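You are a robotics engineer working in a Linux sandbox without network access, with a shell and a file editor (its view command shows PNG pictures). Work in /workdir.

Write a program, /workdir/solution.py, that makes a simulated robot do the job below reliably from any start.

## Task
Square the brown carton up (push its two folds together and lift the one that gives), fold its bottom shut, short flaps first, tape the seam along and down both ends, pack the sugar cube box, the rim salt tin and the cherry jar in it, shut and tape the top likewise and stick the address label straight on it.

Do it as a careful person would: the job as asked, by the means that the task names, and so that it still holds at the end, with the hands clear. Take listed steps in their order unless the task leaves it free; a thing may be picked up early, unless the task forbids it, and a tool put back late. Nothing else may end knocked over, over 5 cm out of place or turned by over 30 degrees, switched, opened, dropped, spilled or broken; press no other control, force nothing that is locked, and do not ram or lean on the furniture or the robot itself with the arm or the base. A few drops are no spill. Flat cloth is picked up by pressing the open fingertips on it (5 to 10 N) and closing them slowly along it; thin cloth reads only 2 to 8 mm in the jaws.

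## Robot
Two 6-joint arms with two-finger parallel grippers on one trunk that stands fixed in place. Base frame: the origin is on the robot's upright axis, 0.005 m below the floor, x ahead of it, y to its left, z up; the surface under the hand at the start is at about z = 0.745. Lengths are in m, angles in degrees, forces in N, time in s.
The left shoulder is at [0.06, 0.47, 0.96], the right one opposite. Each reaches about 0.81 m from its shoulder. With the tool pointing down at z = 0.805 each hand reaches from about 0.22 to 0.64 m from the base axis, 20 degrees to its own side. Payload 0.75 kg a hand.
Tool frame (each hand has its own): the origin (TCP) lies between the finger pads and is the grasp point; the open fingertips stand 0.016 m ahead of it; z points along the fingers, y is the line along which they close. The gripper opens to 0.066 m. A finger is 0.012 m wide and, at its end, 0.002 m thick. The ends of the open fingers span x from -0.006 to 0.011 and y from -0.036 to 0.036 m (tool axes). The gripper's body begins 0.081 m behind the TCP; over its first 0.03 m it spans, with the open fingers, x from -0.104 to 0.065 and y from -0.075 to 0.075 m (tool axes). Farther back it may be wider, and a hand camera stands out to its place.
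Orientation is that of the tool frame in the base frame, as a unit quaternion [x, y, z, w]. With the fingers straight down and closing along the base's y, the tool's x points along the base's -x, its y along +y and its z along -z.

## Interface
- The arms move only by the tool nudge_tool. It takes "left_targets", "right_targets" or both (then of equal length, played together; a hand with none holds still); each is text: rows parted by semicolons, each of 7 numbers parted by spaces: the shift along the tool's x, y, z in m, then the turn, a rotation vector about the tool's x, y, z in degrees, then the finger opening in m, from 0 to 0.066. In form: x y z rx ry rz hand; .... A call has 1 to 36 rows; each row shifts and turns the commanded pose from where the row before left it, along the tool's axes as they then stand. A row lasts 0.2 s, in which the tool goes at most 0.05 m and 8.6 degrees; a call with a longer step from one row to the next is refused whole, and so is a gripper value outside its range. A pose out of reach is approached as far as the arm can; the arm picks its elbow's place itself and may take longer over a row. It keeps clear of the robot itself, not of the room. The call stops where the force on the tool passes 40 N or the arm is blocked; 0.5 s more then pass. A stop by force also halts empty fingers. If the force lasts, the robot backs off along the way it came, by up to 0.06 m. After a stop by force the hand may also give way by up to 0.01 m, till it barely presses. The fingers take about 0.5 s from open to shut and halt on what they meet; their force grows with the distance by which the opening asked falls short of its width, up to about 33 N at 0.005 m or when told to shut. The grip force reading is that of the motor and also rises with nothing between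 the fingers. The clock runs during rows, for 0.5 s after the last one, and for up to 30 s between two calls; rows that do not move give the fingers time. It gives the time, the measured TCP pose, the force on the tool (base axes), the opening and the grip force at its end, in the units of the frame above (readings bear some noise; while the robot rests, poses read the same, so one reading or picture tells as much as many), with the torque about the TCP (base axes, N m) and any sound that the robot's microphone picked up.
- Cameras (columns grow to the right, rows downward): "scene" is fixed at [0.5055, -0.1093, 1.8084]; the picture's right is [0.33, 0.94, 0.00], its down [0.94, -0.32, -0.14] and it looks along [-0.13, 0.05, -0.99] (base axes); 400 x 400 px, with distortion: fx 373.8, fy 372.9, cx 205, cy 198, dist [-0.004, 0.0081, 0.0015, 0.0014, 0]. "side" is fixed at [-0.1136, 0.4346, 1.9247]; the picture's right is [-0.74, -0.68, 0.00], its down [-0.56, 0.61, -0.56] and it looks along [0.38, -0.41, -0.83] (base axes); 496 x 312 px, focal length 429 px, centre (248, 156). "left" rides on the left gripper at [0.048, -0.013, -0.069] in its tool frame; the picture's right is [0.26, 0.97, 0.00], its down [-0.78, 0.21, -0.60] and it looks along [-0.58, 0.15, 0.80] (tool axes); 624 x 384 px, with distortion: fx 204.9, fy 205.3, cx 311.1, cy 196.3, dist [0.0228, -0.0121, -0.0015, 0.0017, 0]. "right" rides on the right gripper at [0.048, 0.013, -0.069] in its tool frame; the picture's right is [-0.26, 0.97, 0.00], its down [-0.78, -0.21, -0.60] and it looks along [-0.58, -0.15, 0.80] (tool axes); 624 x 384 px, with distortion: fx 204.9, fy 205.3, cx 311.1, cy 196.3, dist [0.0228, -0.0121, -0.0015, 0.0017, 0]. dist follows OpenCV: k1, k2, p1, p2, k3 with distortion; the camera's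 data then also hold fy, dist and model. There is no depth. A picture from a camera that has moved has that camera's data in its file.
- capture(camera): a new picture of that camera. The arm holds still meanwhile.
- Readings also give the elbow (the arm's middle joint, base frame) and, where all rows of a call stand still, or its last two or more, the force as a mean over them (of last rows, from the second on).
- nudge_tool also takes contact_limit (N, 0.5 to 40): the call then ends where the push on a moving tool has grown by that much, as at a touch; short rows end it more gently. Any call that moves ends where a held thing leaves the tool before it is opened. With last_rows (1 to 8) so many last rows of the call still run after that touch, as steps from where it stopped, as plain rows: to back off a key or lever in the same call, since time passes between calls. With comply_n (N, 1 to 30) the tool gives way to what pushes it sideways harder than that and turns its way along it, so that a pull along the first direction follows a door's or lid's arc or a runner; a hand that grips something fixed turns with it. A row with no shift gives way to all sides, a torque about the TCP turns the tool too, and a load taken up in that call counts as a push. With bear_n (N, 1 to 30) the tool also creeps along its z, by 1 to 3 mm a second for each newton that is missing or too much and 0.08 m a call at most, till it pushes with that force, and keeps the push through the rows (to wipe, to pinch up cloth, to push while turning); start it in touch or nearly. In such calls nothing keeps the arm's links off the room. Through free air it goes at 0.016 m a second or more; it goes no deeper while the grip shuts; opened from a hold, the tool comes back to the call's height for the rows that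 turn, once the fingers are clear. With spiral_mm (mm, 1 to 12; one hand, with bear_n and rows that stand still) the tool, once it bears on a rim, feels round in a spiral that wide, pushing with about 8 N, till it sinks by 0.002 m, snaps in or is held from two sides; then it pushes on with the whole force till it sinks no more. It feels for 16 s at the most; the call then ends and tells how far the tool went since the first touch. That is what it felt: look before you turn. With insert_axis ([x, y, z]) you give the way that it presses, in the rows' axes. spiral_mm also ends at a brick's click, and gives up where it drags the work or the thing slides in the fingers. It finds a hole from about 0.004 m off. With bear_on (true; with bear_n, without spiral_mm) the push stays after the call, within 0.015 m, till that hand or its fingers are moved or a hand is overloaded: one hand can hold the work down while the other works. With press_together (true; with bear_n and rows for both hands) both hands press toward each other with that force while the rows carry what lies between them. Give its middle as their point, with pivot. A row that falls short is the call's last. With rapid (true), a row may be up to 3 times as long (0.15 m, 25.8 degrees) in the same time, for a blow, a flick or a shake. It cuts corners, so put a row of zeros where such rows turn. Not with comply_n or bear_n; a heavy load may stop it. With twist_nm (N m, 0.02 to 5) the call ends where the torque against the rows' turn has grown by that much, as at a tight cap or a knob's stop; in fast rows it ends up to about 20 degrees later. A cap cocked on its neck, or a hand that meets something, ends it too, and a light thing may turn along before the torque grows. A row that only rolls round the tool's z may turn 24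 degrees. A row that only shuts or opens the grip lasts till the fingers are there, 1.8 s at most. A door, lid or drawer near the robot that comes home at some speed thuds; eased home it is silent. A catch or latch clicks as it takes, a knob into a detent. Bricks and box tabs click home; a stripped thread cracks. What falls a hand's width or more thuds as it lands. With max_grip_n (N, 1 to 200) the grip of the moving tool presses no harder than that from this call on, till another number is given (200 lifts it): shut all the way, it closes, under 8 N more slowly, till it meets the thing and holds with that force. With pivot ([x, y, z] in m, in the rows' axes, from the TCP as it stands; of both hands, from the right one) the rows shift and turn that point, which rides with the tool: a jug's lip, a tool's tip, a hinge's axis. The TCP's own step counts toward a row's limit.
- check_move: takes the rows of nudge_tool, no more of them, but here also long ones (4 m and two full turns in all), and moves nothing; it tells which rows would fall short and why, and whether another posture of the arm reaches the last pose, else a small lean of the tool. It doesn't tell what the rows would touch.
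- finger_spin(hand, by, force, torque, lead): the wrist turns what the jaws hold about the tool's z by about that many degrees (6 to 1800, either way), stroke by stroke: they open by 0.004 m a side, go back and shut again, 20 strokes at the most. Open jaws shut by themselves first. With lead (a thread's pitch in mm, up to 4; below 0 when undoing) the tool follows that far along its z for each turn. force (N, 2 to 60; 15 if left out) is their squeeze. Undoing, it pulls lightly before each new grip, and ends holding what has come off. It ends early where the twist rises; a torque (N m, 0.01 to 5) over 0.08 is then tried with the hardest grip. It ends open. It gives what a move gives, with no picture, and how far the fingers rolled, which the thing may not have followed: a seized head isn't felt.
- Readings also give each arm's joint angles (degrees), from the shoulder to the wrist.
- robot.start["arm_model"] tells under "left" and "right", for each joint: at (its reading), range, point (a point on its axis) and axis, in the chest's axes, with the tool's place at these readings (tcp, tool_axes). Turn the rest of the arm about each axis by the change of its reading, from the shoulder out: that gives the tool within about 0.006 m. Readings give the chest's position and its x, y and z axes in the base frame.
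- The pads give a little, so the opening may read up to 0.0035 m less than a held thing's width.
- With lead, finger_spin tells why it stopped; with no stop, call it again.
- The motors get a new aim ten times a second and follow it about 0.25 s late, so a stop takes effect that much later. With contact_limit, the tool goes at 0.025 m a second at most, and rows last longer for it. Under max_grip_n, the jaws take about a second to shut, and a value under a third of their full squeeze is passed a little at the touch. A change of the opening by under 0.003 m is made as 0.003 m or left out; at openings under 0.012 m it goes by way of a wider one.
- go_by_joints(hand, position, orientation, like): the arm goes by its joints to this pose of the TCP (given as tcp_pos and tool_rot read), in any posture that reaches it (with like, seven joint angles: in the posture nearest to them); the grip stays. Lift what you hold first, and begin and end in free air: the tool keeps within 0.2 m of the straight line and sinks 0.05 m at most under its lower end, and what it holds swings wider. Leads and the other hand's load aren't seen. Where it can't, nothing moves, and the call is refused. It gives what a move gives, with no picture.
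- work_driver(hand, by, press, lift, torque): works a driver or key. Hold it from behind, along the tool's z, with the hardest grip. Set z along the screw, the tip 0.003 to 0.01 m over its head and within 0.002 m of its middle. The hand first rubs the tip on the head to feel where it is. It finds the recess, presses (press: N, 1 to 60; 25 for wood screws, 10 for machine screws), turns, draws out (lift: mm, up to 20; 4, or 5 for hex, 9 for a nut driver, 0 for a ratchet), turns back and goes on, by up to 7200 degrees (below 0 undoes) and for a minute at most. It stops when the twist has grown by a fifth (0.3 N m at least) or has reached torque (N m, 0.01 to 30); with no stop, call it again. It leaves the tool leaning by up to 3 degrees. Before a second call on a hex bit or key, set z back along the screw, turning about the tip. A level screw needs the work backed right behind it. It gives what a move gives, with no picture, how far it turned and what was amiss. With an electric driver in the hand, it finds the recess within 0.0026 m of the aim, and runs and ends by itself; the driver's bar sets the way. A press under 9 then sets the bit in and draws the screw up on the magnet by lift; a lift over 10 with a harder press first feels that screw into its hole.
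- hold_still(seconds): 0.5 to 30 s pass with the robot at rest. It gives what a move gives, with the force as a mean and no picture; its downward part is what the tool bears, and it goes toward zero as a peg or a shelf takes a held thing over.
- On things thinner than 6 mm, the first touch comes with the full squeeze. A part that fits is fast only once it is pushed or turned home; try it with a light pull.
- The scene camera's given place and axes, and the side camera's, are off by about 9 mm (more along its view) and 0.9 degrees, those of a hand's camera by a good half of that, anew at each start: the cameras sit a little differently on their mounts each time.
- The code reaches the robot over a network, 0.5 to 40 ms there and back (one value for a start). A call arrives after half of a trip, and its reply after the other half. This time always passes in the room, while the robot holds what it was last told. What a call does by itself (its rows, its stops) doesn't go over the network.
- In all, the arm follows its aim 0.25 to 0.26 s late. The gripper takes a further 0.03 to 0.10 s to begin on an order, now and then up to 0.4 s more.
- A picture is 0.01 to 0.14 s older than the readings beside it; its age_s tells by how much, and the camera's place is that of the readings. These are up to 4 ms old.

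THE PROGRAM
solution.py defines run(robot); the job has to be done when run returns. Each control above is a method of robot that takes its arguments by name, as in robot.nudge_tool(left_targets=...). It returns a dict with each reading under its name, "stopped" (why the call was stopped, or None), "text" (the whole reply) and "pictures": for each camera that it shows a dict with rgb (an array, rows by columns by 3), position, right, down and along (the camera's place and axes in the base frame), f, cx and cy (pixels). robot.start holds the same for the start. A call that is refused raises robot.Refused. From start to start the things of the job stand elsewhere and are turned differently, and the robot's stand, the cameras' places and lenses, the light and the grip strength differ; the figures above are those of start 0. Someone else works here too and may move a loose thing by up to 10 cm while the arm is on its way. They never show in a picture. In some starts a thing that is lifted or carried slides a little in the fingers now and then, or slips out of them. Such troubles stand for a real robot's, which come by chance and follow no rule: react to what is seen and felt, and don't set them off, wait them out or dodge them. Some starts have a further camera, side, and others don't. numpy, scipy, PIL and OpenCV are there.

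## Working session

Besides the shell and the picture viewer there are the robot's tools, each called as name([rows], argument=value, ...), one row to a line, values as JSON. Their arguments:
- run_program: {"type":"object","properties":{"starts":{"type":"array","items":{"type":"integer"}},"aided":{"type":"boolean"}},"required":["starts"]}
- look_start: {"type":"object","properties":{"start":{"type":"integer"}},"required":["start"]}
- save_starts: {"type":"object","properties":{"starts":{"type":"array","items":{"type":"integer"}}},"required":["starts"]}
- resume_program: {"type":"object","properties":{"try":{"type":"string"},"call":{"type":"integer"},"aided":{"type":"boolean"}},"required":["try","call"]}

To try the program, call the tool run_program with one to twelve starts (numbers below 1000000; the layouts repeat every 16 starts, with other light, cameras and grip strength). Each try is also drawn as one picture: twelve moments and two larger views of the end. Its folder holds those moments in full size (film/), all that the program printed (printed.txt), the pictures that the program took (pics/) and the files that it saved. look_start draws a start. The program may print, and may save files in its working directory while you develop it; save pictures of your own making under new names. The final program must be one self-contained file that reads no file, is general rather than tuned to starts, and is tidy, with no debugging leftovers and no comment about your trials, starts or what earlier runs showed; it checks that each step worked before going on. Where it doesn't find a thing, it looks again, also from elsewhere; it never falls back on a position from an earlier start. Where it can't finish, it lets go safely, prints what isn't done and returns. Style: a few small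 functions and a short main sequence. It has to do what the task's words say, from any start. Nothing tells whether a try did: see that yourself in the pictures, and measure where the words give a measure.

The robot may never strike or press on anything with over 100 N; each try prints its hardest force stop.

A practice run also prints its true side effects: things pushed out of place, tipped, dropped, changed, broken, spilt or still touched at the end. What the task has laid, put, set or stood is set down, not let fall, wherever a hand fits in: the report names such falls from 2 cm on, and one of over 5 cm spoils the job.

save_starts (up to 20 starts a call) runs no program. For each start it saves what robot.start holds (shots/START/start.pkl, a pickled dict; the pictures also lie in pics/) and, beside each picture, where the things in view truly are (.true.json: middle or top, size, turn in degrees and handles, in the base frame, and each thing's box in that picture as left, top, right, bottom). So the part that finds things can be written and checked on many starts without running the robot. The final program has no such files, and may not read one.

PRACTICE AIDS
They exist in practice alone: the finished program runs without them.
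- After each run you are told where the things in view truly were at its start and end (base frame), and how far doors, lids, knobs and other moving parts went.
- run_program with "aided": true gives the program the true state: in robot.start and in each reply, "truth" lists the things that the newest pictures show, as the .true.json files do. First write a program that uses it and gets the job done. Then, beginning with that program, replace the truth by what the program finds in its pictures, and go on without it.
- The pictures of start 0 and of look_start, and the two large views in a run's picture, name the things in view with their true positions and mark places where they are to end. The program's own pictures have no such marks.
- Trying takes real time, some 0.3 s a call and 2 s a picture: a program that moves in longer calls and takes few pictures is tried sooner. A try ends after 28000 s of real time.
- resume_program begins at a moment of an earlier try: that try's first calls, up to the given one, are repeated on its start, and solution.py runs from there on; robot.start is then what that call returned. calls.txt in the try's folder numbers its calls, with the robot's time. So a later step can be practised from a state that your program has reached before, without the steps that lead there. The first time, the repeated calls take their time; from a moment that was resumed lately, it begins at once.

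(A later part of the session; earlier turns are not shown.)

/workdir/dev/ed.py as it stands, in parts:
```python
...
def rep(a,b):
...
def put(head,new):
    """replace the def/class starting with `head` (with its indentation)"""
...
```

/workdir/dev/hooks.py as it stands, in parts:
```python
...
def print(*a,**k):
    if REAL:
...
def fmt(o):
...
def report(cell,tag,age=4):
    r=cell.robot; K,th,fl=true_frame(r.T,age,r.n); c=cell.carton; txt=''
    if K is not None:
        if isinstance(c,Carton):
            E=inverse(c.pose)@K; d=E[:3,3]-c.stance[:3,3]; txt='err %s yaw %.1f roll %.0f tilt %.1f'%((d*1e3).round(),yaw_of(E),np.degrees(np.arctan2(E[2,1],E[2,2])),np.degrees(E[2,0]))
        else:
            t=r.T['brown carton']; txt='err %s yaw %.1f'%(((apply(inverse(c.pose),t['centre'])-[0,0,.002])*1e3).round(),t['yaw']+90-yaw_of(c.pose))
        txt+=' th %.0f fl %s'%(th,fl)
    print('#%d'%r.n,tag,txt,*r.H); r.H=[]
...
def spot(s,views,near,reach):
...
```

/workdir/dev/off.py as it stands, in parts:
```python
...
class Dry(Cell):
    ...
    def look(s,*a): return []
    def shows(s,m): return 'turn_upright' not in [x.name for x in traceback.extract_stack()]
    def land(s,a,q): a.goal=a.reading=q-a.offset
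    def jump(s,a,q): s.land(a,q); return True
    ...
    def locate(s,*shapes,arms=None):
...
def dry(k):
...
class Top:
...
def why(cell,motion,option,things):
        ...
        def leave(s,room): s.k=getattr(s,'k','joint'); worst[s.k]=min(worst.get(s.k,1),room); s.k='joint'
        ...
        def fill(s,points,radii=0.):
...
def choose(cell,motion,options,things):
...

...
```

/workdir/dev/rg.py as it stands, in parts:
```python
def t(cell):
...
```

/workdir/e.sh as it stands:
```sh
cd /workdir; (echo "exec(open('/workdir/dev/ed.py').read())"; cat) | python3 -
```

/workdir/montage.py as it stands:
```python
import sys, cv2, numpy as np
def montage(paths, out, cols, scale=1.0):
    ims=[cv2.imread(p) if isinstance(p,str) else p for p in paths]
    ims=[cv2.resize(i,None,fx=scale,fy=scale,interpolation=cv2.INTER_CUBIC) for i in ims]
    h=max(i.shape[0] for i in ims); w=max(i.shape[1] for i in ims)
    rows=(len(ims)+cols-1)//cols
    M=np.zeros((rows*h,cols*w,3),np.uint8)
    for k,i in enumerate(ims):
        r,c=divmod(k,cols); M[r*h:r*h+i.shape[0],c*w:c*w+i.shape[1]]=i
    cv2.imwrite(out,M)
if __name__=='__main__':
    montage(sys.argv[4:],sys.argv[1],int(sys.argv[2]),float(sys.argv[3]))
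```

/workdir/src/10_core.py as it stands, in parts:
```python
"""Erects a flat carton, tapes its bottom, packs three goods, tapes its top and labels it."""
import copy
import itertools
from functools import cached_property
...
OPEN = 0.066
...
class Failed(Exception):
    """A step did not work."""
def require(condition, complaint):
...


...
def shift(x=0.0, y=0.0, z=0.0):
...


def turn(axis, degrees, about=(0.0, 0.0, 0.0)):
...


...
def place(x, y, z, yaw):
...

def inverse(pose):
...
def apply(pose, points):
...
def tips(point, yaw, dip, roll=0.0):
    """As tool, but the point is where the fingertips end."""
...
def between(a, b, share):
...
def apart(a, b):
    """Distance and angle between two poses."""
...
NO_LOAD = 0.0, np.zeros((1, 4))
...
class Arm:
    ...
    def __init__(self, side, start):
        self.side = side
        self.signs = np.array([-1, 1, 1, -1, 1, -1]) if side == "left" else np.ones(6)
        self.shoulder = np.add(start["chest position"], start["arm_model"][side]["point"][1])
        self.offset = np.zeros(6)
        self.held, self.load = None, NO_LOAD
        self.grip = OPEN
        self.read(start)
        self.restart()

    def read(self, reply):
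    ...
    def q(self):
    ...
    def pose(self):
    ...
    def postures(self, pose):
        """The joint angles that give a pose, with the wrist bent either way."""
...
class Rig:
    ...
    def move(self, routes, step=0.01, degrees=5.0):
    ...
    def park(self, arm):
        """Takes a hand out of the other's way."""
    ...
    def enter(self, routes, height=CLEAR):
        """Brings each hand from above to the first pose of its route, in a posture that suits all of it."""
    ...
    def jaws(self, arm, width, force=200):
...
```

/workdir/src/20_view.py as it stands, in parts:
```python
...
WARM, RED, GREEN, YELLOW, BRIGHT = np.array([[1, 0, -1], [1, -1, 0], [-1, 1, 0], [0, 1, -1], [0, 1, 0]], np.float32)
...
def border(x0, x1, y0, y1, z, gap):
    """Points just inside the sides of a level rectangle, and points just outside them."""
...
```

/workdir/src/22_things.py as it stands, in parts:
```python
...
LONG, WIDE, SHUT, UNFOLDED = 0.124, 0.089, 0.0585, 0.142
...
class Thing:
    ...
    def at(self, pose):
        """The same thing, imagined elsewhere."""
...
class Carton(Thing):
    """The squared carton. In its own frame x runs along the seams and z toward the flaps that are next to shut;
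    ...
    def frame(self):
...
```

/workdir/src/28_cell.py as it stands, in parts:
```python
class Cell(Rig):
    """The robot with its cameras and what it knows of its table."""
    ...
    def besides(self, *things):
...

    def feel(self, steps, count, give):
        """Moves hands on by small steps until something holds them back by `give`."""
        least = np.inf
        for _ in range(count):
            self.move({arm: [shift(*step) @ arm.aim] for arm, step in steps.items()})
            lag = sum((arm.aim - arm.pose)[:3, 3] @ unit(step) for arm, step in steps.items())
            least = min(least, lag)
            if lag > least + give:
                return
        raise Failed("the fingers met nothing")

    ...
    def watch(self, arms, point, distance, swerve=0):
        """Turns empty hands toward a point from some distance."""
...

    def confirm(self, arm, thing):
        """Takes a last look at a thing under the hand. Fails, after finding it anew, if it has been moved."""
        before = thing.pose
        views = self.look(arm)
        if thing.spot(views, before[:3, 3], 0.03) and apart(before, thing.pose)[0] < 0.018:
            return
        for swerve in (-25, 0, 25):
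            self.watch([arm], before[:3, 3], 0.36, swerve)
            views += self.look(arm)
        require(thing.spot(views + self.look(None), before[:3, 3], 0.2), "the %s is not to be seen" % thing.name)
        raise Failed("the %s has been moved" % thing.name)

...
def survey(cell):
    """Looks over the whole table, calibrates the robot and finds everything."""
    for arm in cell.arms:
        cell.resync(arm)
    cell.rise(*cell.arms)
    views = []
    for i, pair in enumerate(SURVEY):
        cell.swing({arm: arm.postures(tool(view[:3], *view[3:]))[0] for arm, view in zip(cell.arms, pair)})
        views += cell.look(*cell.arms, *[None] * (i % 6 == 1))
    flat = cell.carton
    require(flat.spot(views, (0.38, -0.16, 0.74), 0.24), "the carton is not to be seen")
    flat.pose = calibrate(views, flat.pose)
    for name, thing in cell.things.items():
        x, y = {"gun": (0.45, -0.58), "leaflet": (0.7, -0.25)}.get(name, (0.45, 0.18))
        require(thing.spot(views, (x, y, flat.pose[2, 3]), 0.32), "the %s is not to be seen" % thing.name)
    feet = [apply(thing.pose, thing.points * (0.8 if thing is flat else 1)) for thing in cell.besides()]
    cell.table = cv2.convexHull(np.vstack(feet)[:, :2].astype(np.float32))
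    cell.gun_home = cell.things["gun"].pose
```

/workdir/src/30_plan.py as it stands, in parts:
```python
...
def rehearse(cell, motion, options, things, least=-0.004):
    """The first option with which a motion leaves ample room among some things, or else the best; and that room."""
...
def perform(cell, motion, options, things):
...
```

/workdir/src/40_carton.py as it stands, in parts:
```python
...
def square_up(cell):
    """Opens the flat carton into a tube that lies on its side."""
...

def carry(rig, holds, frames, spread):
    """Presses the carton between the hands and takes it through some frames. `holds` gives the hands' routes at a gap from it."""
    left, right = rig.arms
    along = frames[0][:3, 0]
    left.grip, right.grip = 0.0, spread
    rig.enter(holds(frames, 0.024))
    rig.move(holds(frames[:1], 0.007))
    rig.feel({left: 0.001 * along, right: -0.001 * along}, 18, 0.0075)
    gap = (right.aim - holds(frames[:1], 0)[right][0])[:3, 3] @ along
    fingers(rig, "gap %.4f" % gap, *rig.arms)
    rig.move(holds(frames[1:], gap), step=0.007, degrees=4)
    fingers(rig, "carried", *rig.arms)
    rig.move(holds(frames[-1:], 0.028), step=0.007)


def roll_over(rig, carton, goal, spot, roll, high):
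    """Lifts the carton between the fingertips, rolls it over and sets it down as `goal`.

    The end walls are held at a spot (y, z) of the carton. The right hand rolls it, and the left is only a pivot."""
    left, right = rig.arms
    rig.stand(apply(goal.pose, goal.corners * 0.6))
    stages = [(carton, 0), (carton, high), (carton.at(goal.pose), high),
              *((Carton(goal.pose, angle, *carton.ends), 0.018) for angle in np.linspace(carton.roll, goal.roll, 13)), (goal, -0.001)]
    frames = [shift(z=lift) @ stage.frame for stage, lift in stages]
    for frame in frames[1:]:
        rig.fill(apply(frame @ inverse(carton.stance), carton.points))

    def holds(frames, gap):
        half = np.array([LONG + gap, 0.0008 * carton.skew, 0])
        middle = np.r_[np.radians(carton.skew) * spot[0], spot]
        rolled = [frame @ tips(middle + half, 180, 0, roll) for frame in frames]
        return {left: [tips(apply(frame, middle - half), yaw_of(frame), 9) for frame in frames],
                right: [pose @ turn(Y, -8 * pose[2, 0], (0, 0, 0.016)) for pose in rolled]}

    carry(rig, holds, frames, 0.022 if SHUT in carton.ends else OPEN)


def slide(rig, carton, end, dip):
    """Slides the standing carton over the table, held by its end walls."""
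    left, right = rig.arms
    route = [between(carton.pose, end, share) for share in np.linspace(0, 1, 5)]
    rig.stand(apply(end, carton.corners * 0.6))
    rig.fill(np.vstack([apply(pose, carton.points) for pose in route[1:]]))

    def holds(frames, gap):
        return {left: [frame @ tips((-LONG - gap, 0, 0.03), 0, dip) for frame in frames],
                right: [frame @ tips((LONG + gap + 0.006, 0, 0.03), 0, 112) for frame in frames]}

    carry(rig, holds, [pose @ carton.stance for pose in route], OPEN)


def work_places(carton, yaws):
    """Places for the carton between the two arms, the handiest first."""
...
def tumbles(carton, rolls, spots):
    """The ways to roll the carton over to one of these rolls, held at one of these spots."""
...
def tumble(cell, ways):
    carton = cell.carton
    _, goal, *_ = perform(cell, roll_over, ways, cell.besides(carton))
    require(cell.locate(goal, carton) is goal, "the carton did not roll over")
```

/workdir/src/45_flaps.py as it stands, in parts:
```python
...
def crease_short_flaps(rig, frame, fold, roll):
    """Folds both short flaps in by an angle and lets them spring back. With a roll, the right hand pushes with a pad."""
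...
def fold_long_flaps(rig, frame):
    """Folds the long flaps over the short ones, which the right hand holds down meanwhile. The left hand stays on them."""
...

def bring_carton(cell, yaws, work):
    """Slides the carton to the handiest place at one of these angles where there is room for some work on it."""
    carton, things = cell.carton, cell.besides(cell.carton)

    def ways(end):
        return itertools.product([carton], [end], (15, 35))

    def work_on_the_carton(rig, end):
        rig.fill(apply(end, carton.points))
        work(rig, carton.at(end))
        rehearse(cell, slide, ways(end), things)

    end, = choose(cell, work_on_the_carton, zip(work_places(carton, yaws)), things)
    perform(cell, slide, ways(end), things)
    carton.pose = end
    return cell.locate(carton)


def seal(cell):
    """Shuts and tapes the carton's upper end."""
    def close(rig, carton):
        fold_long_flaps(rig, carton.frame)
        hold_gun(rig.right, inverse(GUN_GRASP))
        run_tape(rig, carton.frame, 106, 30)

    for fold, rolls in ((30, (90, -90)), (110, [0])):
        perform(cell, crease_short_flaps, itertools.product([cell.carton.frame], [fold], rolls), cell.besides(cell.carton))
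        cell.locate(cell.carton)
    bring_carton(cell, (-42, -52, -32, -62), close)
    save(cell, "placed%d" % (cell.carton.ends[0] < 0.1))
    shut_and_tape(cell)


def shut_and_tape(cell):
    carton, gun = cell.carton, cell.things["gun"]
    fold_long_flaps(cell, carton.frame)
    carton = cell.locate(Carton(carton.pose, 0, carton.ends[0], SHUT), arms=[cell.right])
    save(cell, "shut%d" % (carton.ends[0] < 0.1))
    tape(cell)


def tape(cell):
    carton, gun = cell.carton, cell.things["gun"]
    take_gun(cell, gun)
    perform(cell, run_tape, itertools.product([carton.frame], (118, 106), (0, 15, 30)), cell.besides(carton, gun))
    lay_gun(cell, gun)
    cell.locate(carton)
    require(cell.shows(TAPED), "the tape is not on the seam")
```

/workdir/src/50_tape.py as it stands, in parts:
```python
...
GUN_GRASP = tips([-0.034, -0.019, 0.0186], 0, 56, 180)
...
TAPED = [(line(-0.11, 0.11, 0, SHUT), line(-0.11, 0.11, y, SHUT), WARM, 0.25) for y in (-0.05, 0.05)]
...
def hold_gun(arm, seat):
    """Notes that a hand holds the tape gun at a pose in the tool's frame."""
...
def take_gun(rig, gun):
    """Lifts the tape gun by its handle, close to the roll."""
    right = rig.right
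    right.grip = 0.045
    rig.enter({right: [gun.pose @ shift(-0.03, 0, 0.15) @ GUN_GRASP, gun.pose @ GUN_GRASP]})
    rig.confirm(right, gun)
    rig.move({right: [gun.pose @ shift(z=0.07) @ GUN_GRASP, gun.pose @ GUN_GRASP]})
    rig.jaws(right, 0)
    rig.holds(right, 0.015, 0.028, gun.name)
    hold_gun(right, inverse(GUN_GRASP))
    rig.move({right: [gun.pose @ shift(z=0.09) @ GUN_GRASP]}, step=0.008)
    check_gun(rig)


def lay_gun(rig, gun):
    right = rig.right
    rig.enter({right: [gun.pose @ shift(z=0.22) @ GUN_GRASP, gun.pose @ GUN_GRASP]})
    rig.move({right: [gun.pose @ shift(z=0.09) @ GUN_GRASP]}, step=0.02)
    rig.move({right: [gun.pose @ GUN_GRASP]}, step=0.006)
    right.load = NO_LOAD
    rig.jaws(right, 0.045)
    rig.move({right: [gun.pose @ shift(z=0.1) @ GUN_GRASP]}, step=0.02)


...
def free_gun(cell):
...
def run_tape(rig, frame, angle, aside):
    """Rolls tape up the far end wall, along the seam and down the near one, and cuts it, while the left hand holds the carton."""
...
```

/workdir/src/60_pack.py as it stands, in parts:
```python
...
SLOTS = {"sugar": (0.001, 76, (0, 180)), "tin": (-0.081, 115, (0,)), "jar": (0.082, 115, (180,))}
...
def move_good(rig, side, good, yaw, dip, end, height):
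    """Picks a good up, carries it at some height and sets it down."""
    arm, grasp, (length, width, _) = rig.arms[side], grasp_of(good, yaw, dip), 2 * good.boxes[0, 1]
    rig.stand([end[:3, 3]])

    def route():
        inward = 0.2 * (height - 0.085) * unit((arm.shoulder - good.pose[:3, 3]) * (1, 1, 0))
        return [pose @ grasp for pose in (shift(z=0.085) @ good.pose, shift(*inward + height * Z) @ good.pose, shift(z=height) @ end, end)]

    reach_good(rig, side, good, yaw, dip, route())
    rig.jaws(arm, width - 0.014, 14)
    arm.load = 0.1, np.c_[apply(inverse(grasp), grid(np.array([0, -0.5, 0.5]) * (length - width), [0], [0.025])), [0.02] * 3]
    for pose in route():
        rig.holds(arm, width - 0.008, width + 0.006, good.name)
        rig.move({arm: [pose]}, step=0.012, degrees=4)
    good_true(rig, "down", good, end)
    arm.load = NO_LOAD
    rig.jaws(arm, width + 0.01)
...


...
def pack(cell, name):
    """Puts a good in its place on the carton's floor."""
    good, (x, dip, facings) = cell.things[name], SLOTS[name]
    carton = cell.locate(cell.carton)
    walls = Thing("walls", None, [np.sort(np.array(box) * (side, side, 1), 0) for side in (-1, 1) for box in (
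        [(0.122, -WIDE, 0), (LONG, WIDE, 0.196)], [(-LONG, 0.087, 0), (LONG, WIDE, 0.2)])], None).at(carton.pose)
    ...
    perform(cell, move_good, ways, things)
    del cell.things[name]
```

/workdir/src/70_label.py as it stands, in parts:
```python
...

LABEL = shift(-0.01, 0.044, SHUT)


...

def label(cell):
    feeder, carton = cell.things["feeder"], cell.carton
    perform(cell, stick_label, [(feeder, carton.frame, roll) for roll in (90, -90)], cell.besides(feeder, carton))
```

View /workdir/tmp/v.png

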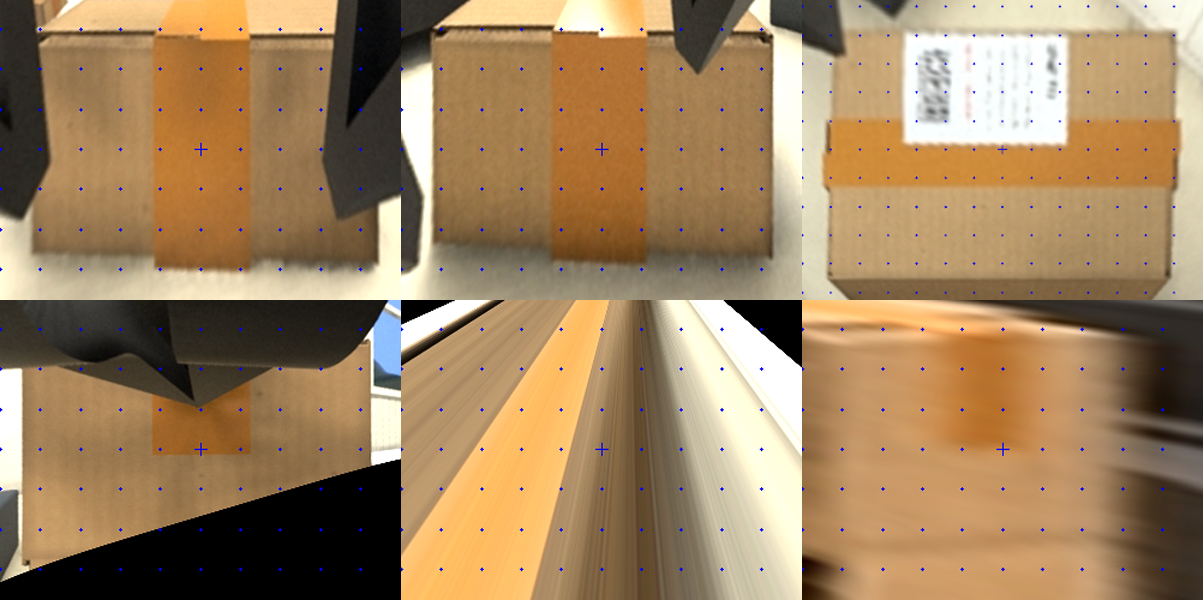

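```bash
cd /workdir && cat par.sh tmp/p1.py; sh e.sh <<'E'
rep("LABEL = shift(-0.01, 0.044, SHUT)\n","""LABEL = shift(-0.01, 0.04, SHUT)
LABELLED = [(*border(-0.067, 0.047, 0.002, 0.078, SHUT, 0.006), -WARM, 0.2)] * 2
""")
put("def label(",'''
def label(cell):
    feeder, carton = cell.things["feeder"], cell.locate(cell.carton)
    if not cell.shows(LABELLED):
        perform(cell, stick_label, [(feeder, carton.frame, roll) for roll in (90, -90)], cell.besides(feeder, carton))
        cell.locate(carton)
        require(cell.shows(LABELLED), "the label is not in its place")
''')
put("    def confirm(self, arm, thing):\n        \"\"\"Takes",'''
    def find(self, thing, views, near, reach, arms):
        """Finds a thing in some views, and looks again from elsewhere while they do not show it."""
        swerves = [-25, 25, 0]
        while not (views and thing.spot(views, near, reach)):
            require(swerves, "the %s is not to be seen" % thing.name)
            self.watch(arms, near, 0.36, swerves.pop())
            views += self.look(*arms, None)

    def confirm(self, arm, thing):
        """Takes a last look at a thing under the hand. Fails, after finding it anew, if it has been moved."""
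        before = thing.pose
        if not thing.spot(self.look(arm), before[:3, 3], 0.03) or apart(before, thing.pose)[0] > 0.018:
            self.find(thing, [], before[:3, 3], 0.2, [arm])
            raise Failed("the %s has been moved" % thing.name)
''')
rep('''    require(flat.spot(views, (0.38, -0.16, 0.74), 0.24), "the carton is not to be seen")
''','''    cell.find(flat, views, np.array([0.38, -0.16, 0.74]), 0.24, cell.arms)
''')
rep('''        require(thing.spot(views, (x, y, flat.pose[2, 3]), 0.32), "the %s is not to be seen" % thing.name)
''','''        cell.find(thing, views, np.array([x, y, flat.pose[2, 3]]), 0.32, [cell.left if y > 0 else cell.right])
''')
put("def bring_carton(",'''
def bring_carton(cell, yaws, work):
    """Slides the carton to the handiest place at one of these angles where there is room for some work on it."""
    carton, things = cell.carton, cell.besides(cell.carton)

    def ways(end):
        return itertools.product([carton], [end], (15, 35))

    def work_on_the_carton(rig, end):
        rig.fill(apply(end, carton.points))
        work(rig, carton.at(end))
        rehearse(cell, slide, ways(end), things)

    end, = choose(cell, work_on_the_carton, zip(work_places(carton, yaws)), things)
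    for _ in range(4):
        if np.all(np.less(apart(carton.pose, end), (0.018, 6))):
            return carton
        perform(cell, slide, ways(end), things)
        carton.pose = end
        cell.locate(carton)
    raise Failed("the carton does not slide")
''')
put("def seal(",'''
def crease(cell):
    """Folds the short flaps at the carton's upper end."""
    for fold, rolls in ((30, (90, -90)), (110, [0]))[SHUT in cell.carton.ends:]:
        perform(cell, crease_short_flaps, itertools.product([cell.carton.frame], [fold], rolls), cell.besides(cell.carton))
        cell.locate(cell.carton)


def place_for_taping(cell):
    def close(rig, carton):
        if SHUT in carton.ends:
            crease_short_flaps(rig, carton.frame, 110, 0)
        fold_long_flaps(rig, carton.frame)
        hold_gun(rig.right, inverse(GUN_GRASP))
        run_tape(rig, carton.frame, 106, 15)

    bring_carton(cell, (-42, -52, -32, -62), close)
''')
put("def shut_and_tape(",'''
def shut(cell):
    """Folds the long flaps down; the left hand stays on them."""
    carton = cell.carton
    fold_long_flaps(cell, carton.frame)
    cell.locate(Carton(carton.pose, 0, carton.ends[0], SHUT), arms=[cell.right])
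''')
put("def tape(",'''
def tape(cell):
    carton, gun = cell.carton, cell.things["gun"]
    free_gun(cell)
    take_gun(cell, gun)
    perform(cell, run_tape, itertools.product([carton.frame], (118, 106), (0, 15, 30)), cell.besides(carton, gun))
    cell.put_back(cell.right)
    cell.locate(carton)
    require(cell.shows(TAPED), "the tape is not on the seam")
''')
put("def lay_gun(","")
rep('''    hold_gun(right, inverse(GUN_GRASP))
    rig.move''','''    right.taken = right.aim
    hold_gun(right, inverse(GUN_GRASP))
    rig.move''')
rep("self.held, self.load = None, NO_LOAD","self.load, self.held, self.taken = NO_LOAD, None, None")
rep('''    def feel(self, steps, count, give):
        """Moves''','''    def put_back(self, arm):
        """Sets a hand's load down where it was taken."""
        self.enter({arm: [shift(z=0.22) @ arm.taken, arm.taken]})
        self.move({arm: [shift(z=0.07) @ arm.taken]}, step=0.02)
        self.move({arm: [arm.taken]}, step=0.006)
        arm.load = NO_LOAD
        self.jaws(arm, min(arm.width + 0.024, OPEN))
        self.move({arm: [shift(z=0.1) @ arm.taken]}, step=0.02)

    def let_go(self, *arms):
        """Frees hands after a step that went wrong, as far as they can move."""
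        for arm in arms:
            arm.push = np.zeros(3)
            with contextlib.suppress(Failed):
                if arm.load is not NO_LOAD and arm.width > arm.grip + 0.005:
                    self.put_back(arm)
                arm.load = NO_LOAD
                self.jaws(arm, max(arm.grip, 0.02))
                self.move({arm: [shift(z=0.01) @ arm.aim @ shift(z=-0.03)]})
            with contextlib.suppress(Failed):
                self.park(arm)

    def feel(self, steps, count, give):
        """Moves''')
rep("import copy\n","import contextlib\nimport copy\n")
rep('''    arm.load = 0.1, np.c_''','''    arm.taken = arm.aim
    arm.load = 0.1, np.c_''')
rep("def carry(rig, holds, frames, spread):","def carry(rig, holds, frames, spread, squeeze):")
rep("right: -0.001 * along}, 18, 0.0075)","right: -0.001 * along}, 20, squeeze)")
rep("    carry(rig, holds, frames, 0.022 if SHUT in carton.ends else OPEN)\n","    carry(rig, holds, frames, *(0.022, 0.0075) if SHUT in carton.ends else (OPEN, 0.0065))\n")
rep("for pose in route], OPEN)","for pose in route], OPEN, 0.009 if SHUT in carton.ends else 0.0065)")
rep('''    carton = cell.locate(cell.carton)
    walls''','''    carton = cell.carton
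    walls''')
rep('''    del cell.things[name]
''','''    del cell.things[name]
    cell.locate(carton)


def pack_all(cell):
    for name in SLOTS:
        if name in cell.things:
            pack(cell, name)
''')
rep('''cell.things["feeder"], cell.locate(cell.carton)''','''cell.things["feeder"], cell.carton''')
rep("    def shows(s,m): return 'turn_upright' not in [x.name for x in traceback.extract_stack()]\n","    def shows(s,m): return 'not cell.shows' not in traceback.extract_stack()[-2].line\n")
rep("    c=cell.carton\n    if isinstance","    c=cell.carton; cell.views=[]\n    if isinstance")
E
cat > src/90_main.py <<'E'


# ---------------------------------------------------------------- the job

def stand_on_end(cell):
    tumble(cell, tumbles(cell.carton, [0], [(0.012, 0.03)]))


def turn_upright(cell):
    def ways(carton):
        return [(carton, Carton(carton.pose, 180 * side, *carton.ends), (0.006 * side, -0.036), 180, 0.02) for side in (1, -1)]

    def room_to_roll(rig, carton):
        rig.leave(rehearse(cell, roll_over, ways(carton), cell.besides(cell.carton), rig.least)[1])

    carton = bring_carton(cell, (-72, -82, -62, -92, -102), room_to_roll)
    perform(cell, roll_over, ways(carton), cell.besides(carton))
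    cell.locate(carton)
    require(not cell.shows(TAPED), "the carton did not roll over")
    cell.carton = Carton(carton.pose, 0, SHUT, UNFOLDED)


def return_gun(cell):
    gun = cell.things["gun"]
    if np.any(np.greater(apart(gun.pose, cell.gun_home), (0.02, 12))):
        perform(cell, shove_gun, [(gun, cell.gun_home, roll) for roll in (0, 180)], cell.besides(gun))
        gun.pose = cell.gun_home
        cell.confirm(cell.right, gun)


JOB = [("square the carton up", free_gun, square_up),
       ("fold its bottom shut", stand_on_end, crease, place_for_taping, shut),
       ("tape the bottom", tape),
       ("pack the goods", turn_upright, place_for_taping, pack_all),
       ("fold the top shut", crease, shut),
       ("tape the top", tape),
       ("stick the label on", label),
       ("put the tape gun back", return_gun)]


def attempt(cell, step):
    """Tries a step up to three times, letting go and looking again in between."""
    for _ in range(2):
        with contextlib.suppress(Failed):
            return step(cell)
        arms = [cell.right] if step is tape else cell.arms[::-1]
        cell.let_go(*arms)
        cell.locate(cell.carton, arms=arms)
    step(cell)


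def run(robot):
    cell, remaining = Cell(robot), list(JOB)
    try:
        survey(cell)
        while remaining:
            for step in remaining[0][1:]:
                attempt(cell, step)
            remaining.pop(0)
    except Failed as trouble:
        print("Stopped because %s. Not done: %s." % (trouble, ", ".join(words for words, *_ in remaining)))
    cell.let_go(cell.right, cell.left)
E
cat > tmp/p.py <<'E'
exec(open('dev/off.py').read())
for k in map(int,sys.argv[1:]):
    c=dry(k); print('\n==',k,end=' ')
    try:
        for _,*fs in JOB:
            for f in fs: f(c)
        print('OK')
    except Failed as e: print('FAIL',f.__name__,e)
E
time sh par.sh tmp/p.py > tmp/o.txt 2>&1; grep -o "^== [0-9]*\|FAIL.*\|OK$\|NO .*\|Error.*" tmp/o.txt | cut -c1-200
```

```text
cd /workdir; python3 $1 0 1 2 3 4 5 6 7 > tmp/o1.txt 2>&1 & python3 $1 8 9 10 11 12 13 14 15 > tmp/o2.txt 2>&1; wait; cat tmp/o1.txt tmp/o2.txt
exec(open('/workdir/dev/off.py').read())
import io,contextlib
for k in map(int,sys.argv[1:]):
    print('\n%d:'%k,end=' '); f='/workdir/tmp/sq%d.pkl'%k
    try:
        if not os.path.exists(f):
            c=dry(k)
            with contextlib.redirect_stdout(io.StringIO()):
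                try: free_gun(c)
                except Failed as e: pass
                square_up(c)
            c.robot=None; pickle.dump(c,open(f,'wb'))
        c=pickle.load(open(f,'rb'))
        stand_on_end(c); c.carton=Carton(place(.4,-.2,c.carton.pose[2,3],-45),0,UNFOLDED,SHUT); turn_upright(c)
    except Failed as e: print('FAIL',e)
== 0
NO open_the_carton [(0.380 -0.180 5) 0.06] there is no room to slide flat=-1000 jar/r9=-24 jar/r5=-15 gun/r14=4 box/box=5 jar/box=8
FAIL square_up there is no room to open the carton
== 1
NO hand_over [(0.300 0.030 90)] joint=-23
FAIL pack_all there is no room to hand over
== 2
NO move_good [1 jar(0.270 0.030 0) 0 115 (0.450 -0.245 128) 0.23] the right arm does not reach=-1000
FAIL pack_all there is no room to move good
== 3
NO roll_over [carton(0.416 -0.265 -68) carton(0.380 -0.180 -72) [0.012 0.03] 0 0.02] the right arm does not reach=-1000 base/box=3
FAIL stand_on_end there is no room to roll over
== 4
NO move_good [1 jar(0.270 0.030 0) 0 115 (0.481 -0.235 138) 0.23] the right arm does not reach=-1000
FAIL pack_all there is no room to move good
== 5
NO move_good [1 jar(0.270 0.030 0) 0 115 (0.530 -0.195 128) 0.23] the right arm does not reach=-1000
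FAIL pack_all there is no room to move good
== 6
NO roll_over [carton(0.358 -0.176 -95) carton(0.380 -0.180 -72) [0.012 0.03] 0 0.02] the right arm does not reach=-1000 leaflet/box=-20 base/box=3
FAIL stand_on_end there is no room to roll over
== 7
OK
== 8
NO move_good [1 jar(0.300 0.060 0) 0 115 (0.481 -0.260 138) 0.23] the right arm does not reach=-1000
FAIL pack_all there is no room to move good
== 9
NO move_good [1 jar(0.240 0.030 0) 0 115 (0.450 -0.245 128) 0.23] the right arm does not reach=-1000
FAIL pack_all there is no room to move good
== 10
NO work_on_the_carton [(0.380 -0.180 -42)] there is no room to slide=-1000 base/r15=-33 base/r35=2 base/r13=6
FAIL place_for_taping there is no room to work on the carton
== 11
NO move_good [1 jar(0.270 0.030 0) 0 115 (0.450 -0.245 128) 0.23] the right arm does not reach=-1000
FAIL pack_all there is no room to move good
== 12
FAIL crease the left arm does not reach
== 13
NO roll_over [carton(0.358 -0.201 -95) carton(0.380 -0.180 -72) [0.012 0.03] 0 0.02] the right arm does not reach=-1000 base/box=3
FAIL stand_on_end there is no room to roll over
== 14
NO roll_over [carton(0.356 -0.181 -95) carton(0.380 -0.180 -72) [0.012 0.03] 0 0.02] the right arm does not reach=-1000 base/box=3
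FAIL stand_on_end there is no room to roll over
== 15
NO move_good [1 jar(0.270 0.030 0) 0 115 (0.478 -0.227 118) 0.23] the right arm does not reach=-1000
FAIL pack_all there is no room to move good
real	4m9.455s
user	7m13.418s
sys	0m0.240s
```

```bash
cd /workdir && grep -o "!ARMS [^;]*" tmp/o.txt | awk '{k=$2 $3; n[k]++; if(!(k in m)||$4<m[k])m[k]=$4} END{for(k in n)print k,n[k],m[k]}'; grep "^== \(1\|3\|10\|12\|7\) " tmp/o.txt | sed 's/!ARMS[^;]*; //g; s/\b0\././g' | cut -c1-1900
```

```text
== 1 free_the_gun 0s [(.402 -.641 13) 0] ;  possible open_flat [(.339 -.181 3) .025 .06];roll_over 5s [(.342 -.232 -87) (.400 -.180 -72) [.012 .03] 180 .02] base/box=7; crease_short_flaps 0s [(.400 -.180 -72) 30 -90] ; crease_short_flaps 0s [(.400 -.180 -72) 110 0] ; work_on_the_carton 0s [(.400 -.180 -42)] ; slide 0s [(.400 -.180 -72) (.400 -.180 -42) 15] ; free_the_gun 0s [(.402 -.641 13) 0] ; run_tape 0s [(.400 -.180 -42) 118 0] ; work_on_the_carton 0s [(.380 -.205 -72)] ; slide 0s [(.400 -.180 -42) (.380 -.205 -72) 15] ; roll_over 0s [(.380 -.205 -72) (.380 -.205 -72) [.006 -.036] 180 .02] ; work_on_the_carton 14s [(.480 -.155 -52)] joint=0 feeder/r13=2 feeder/r28=3 base/r15=7; slide 0s [(.380 -.205 -72) (.480 -.155 -52) 15] ;  possible move_good None;NO hand_over [(.300 .030 90)] joint=-23
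== 3 free_the_gun 0s [(.504 -.544 -16) 0] ;  possible open_flat [(.374 -.162 22) 0 .12];NO roll_over [carton(.416 -.265 -68) carton(.380 -.180 -72) [.012 .03] 0 .02] the right arm does not reach=-1000 base/box=3
== 7 free_the_gun 0s [(.488 -.603 -24) 0] ;  possible open_flat [(.382 -.078 -5) -.025 .03];roll_over 0s [(.380 -.099 -95) (.400 -.180 -72) [.012 .03] 180 .09] ; crease_short_flaps 0s [(.400 -.180 -72) 30 -90] ; crease_short_flaps 0s [(.400 -.180 -72) 110 0] ; work_on_the_carton 0s [(.380 -.180 -42)] ; slide 0s [(.400 -.180 -72) (.380 -.180 -42) 15] ; free_the_gun 0s [(.488 -.603 -24) 0] ; run_tape 0s [(.380 -.180 -42) 118 0] ; work_on_the_carton 0s [(.380 -.180 -72)] ; slide 0s [(.380 -.180 -42) (.380 -.180 -72) 15] ; roll_over 0s [(.380 -.180 -72) (.380 -.180 -72) [.006 -.036] 180 .02] ; work_on_the_carton 13s [(.400 -.180 -52)] base/r15=8 joint=8; slide 0s [(.380 -.180 -72) (.400 -.180 -52) 35] ;  possible move_good None;hand_over 0s [(.330 .090 90)] ; move_good 0s [0 box(.458 .107 32) 0 90 (.330 .090 90) .085] ; move_good 0s [1 box(.330 .090 90) 0 76 (.401 -.181 -52) .23] walls/r15=11;  possible move_good None;hand_over 1s [(.270 .030 0)] table=12 joint=12; move_good 0s [0 tin(.450 .222 19) 0 90 (.270 .030 0) .085] table=12; move_good 0s [1 tin(.270 .030 0) 0 115 (.350 -.116 -52) .23] walls/r15=11 joint=12;  possible move_good None;hand_over 5s [(.300 .000 0)] joint=1; move_good 1s [0 jar(.562 .022 -137) 60 62 (.300 .000 -40) .085] carton/r14=0 base/r15=5 joint=8; move_good 0s [1 jar(.300 .000 0) 120 115 (.450 -.245 8) .23] walls/r14=2 joint=4 walls/r15=10; crease_short_flaps 0s [(.400 -.180 -52) 110 0] joint=8; free_the_gun 0s [(.488 -.603 -24) 0] ; run_tape 0s [(.400 -.180 -52) 118 0] base/r15=8; stick_label 0s [feeder(.658 .152 -42) (.400 -.180 -52) 90] ;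 OK
== 10 free_the_gun 0s [(.435 -.565 -1) 0] ;  possible open_flat None;open_the_carton 6s [(.360 -.180 5) .06] feeder/r15=12 gun/r9=13; slide_flat 1s [(.295 -.142 17) (.360 -.180 5) .009 0 98 0] base/r15=-1 gun/r14=2;  possible open_flat [(.360 -.180 5) 0 .03];roll_over 0s [(.362 -.201 -85) (.400 -.180 -72) [.012 .03] 180 .02] ; crease_short_flaps 0s [(.400 -.180 -72) 30 -90] ; crease_short_flaps 0s [(.400 -.180 -72) 110 0] joint=0; work_on_the_carton 0s [(.400 -.180 -42)] ; slide 0s [(.400 -.180 -72) (.400 -.180 -42) 15] ; free_the_gun 0s [(.435 -.565 -1) 0] ; run_tape 0s [(.400 -.180 -42) 118 0] ; work_on_the_carton 10s [(.380 -.180 -72)] joint=7; slide 0s [(.400 -.180 -42) (.380 -.180 -72) 15] ; roll_over 0s [(.380 -.180 -72) (.380 -.180 -72) [.006 -.036] 180 .02] tin/r15=6 feeder/r15=7; NO work_on_the_carton [(.380 -.180 -42)] there is no room to slide=-1000 base/r15=-33 base/r35=2 base/r13=6
== 12 free_the_gun 1s [(.412 -.682 -16) 0] base/r15=7;  possible open_flat None;open_the_carton 6s [(.360 -.205 5) .09] feeder/box=13; slide_flat 0s [(.382 -.264 -12) (.360 -.205 5) .009 28 77 -.035] ;  possible open_flat [(.360 -.205 5) 0 .12];roll_over 10s [(.370 -.316 -85) (.400 -.205 -62) [.012 .03] 180 .02] gun/r35=11 feeder/box=11; crease_short_flaps 0s [(.400 -.205 -62) 30 -90] ; FAIL crease the left arm does not reach
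```

```bash
cd /workdir && sh e.sh <<'E'
rep('''        if SHUT in carton.ends:
            crease_short_flaps(rig, carton.frame, 110, 0)
''','')
rep("turn_upright, place_for_taping, pack_all","turn_upright, pack_all")
rep('"fold the top shut", crease, shut','"fold the top shut", crease, place_for_taping, shut')
rep("OPEN, 0.009 if SHUT","OPEN, 0.011 if SHUT")
E
cat > tmp/h.py <<'E'
exec(open('dev/off.py').read())
for k in (3,6,13,14):
    c=dry(k); free_gun(c); square_up(c); t=c.carton; print('\n',k,fmt(t.pose))
    for roll in (0,180):
      for end in (0,180):
        P=[Carton(t.pose,a,*t.ends).frame@tips((LONG+g,.012,.03),180,0,roll) for a,g in ((90,.024),(90,0),(45+end/2,0),(end,0))]; P=[p@turn(Y,-8*p[2,0],(0,0,.016)) for p in P]
        print(roll,end,[[np.degrees(q[2:]).round().astype(int).tolist() for q in c.right.postures(p)] for p in P])
    print(why(c,roll_over,(t,Carton(place(.4,-.18,t.pose[2,3],-72),0,*t.ends),(.012,.03),180,.02),c.besides(t)))
E
python3 tmp/h.py
```

```text
free_the_gun 0s [(0.504 -0.544 -16) 0] ;  possible open_flat [(0.374 -0.162 22) 0 0.12];
 3 (0.416 -0.265 -68)
0 0 [[[80, 59, 115, 125]], [[85, 60, 112, 123]], [], [[79, 62, 112, -133]]]
0 180 [[[80, 59, 115, 125]], [[85, 60, 112, 123]], [[85, 58, 115, 83]], [[83, 58, 108, 37]]]
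180 0 [[[80, 59, 115, -55]], [[85, 60, 112, -57]], [[89, 65, 112, -1]], [[79, 62, 112, 47]]]
180 180 [[[80, 59, 115, -55]], [[85, 60, 112, -57]], [[85, 58, 115, -97]], [[83, 58, 108, -143]]]
gun/r15=-15
free_the_gun 1s [(0.364 -0.581 39) 0] base/r15=10;  possible open_flat None;open_the_carton 7s [(0.360 -0.155 -5) 0.06] gun/r9=2 jar/r15=8 gun/r5=9 base/box=11; slide_flat 1s [(0.332 -0.089 -9) (0.360 -0.155 -5) 0.009 0 98 0] jar/r14=10 jar/r9=10 jar/r5=10 gun/r14=11;  possible open_flat [(0.360 -0.155 -5) -0.025 0.03];
 6 (0.358 -0.176 -95)
0 0 [[[138, 79, 90, 90], [138, -101, -90, -90]], [], [[144, 88, 86, 156], [144, -92, -86, -24]], [[135, 83, 84, -156], [135, -97, -84, 24]]]
0 180 [[[138, 79, 90, 90], [138, -101, -90, -90]], [], [[140, 81, 88, 58], [140, -99, -88, -122]], [[138, 85, 83, 10], [138, -95, -83, -170]]]
180 0 [[[138, 79, 90, -90], [138, -101, -90, 90]], [], [[144, 88, 86, -24], [144, -92, -86, 156]], [[135, 83, 84, 24], [135, -97, -84, -156]]]
180 180 [[[138, 79, 90, -90], [138, -101, -90, 90]], [], [[140, 81, 88, -122], [140, -99, -88, 58]], [[138, 85, 83, -170], [138, -95, -83, 10]]]
the right arm does not reach=-1000 leaflet/box=-20 jar/r15=-11 gun/r35=10
free_the_gun 0s [(0.427 -0.577 2) 0] ;  possible open_flat None;open_the_carton 7s [(0.360 -0.180 -5) 0.06] tin/r9=10 base/box=11; slide_flat 1s [(0.393 -0.155 -4) (0.360 -0.180 -5) 0.009 15 98 -0.035] tin/r5=1 tin/r2=4 tin/r9=5;  possible open_flat [(0.360 -0.180 -5) 0 0.03];
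 13 (0.358 -0.201 -95)
0 0 [[[136, 74, 90, 91], [136, -106, -90, -89]], [], [[142, 83, 88, 154], [142, -97, -88, -26]], [[134, 79, 86, -157], [134, -101, -86, 23]]]
0 180 [[[136, 74, 90, 91], [136, -106, -90, -89]], [], [[138, 76, 89, 57], [138, -104, -89, -123]], [[137, 79, 84, 9]]]
180 0 [[[136, 74, 90, -89], [136, -106, -90, 91]], [], [[142, 83, 88, -26], [142, -97, -88, 154]], [[134, 79, 86, 23], [134, -101, -86, -157]]]
180 180 [[[136, 74, 90, -89], [136, -106, -90, 91]], [], [[138, 76, 89, -123], [138, -104, -89, 57]], [[137, -101, -84, 9]]]
the right arm does not reach=-1000
free_the_gun 0s [(0.404 -0.518 9) 0] ;  possible open_flat None;open_the_carton 5s [(0.360 -0.130 -5) 0.06] gun/r9=3 gun/r5=11 base/box=11 tin/r9=11; slide_flat 0s [(0.339 -0.093 -1) (0.360 -0.130 -5) 0.009 0 98 -0.035] ;  possible open_flat [(0.360 -0.130 -5) -0.025 0.06];
 14 (0.356 -0.181 -95)
0 0 [[], [], [[144, 87, 87, 154], [144, -93, -87, -26]], [[136, 83, 84, -158], [136, -97, -84, 22]]]
0 180 [[], [], [[140, 80, 88, 57], [140, -100, -88, -123]], [[138, 84, 83, 8]]]
180 0 [[], [], [[144, 87, 87, -26], [144, -93, -87, 154]], [[136, 83, 84, 22], [136, -97, -84, -158]]]
180 180 [[], [], [[140, 80, 88, -123], [140, -100, -88, 57]], [[138, -96, -83, 8]]]
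the right arm does not reach=-1000
```

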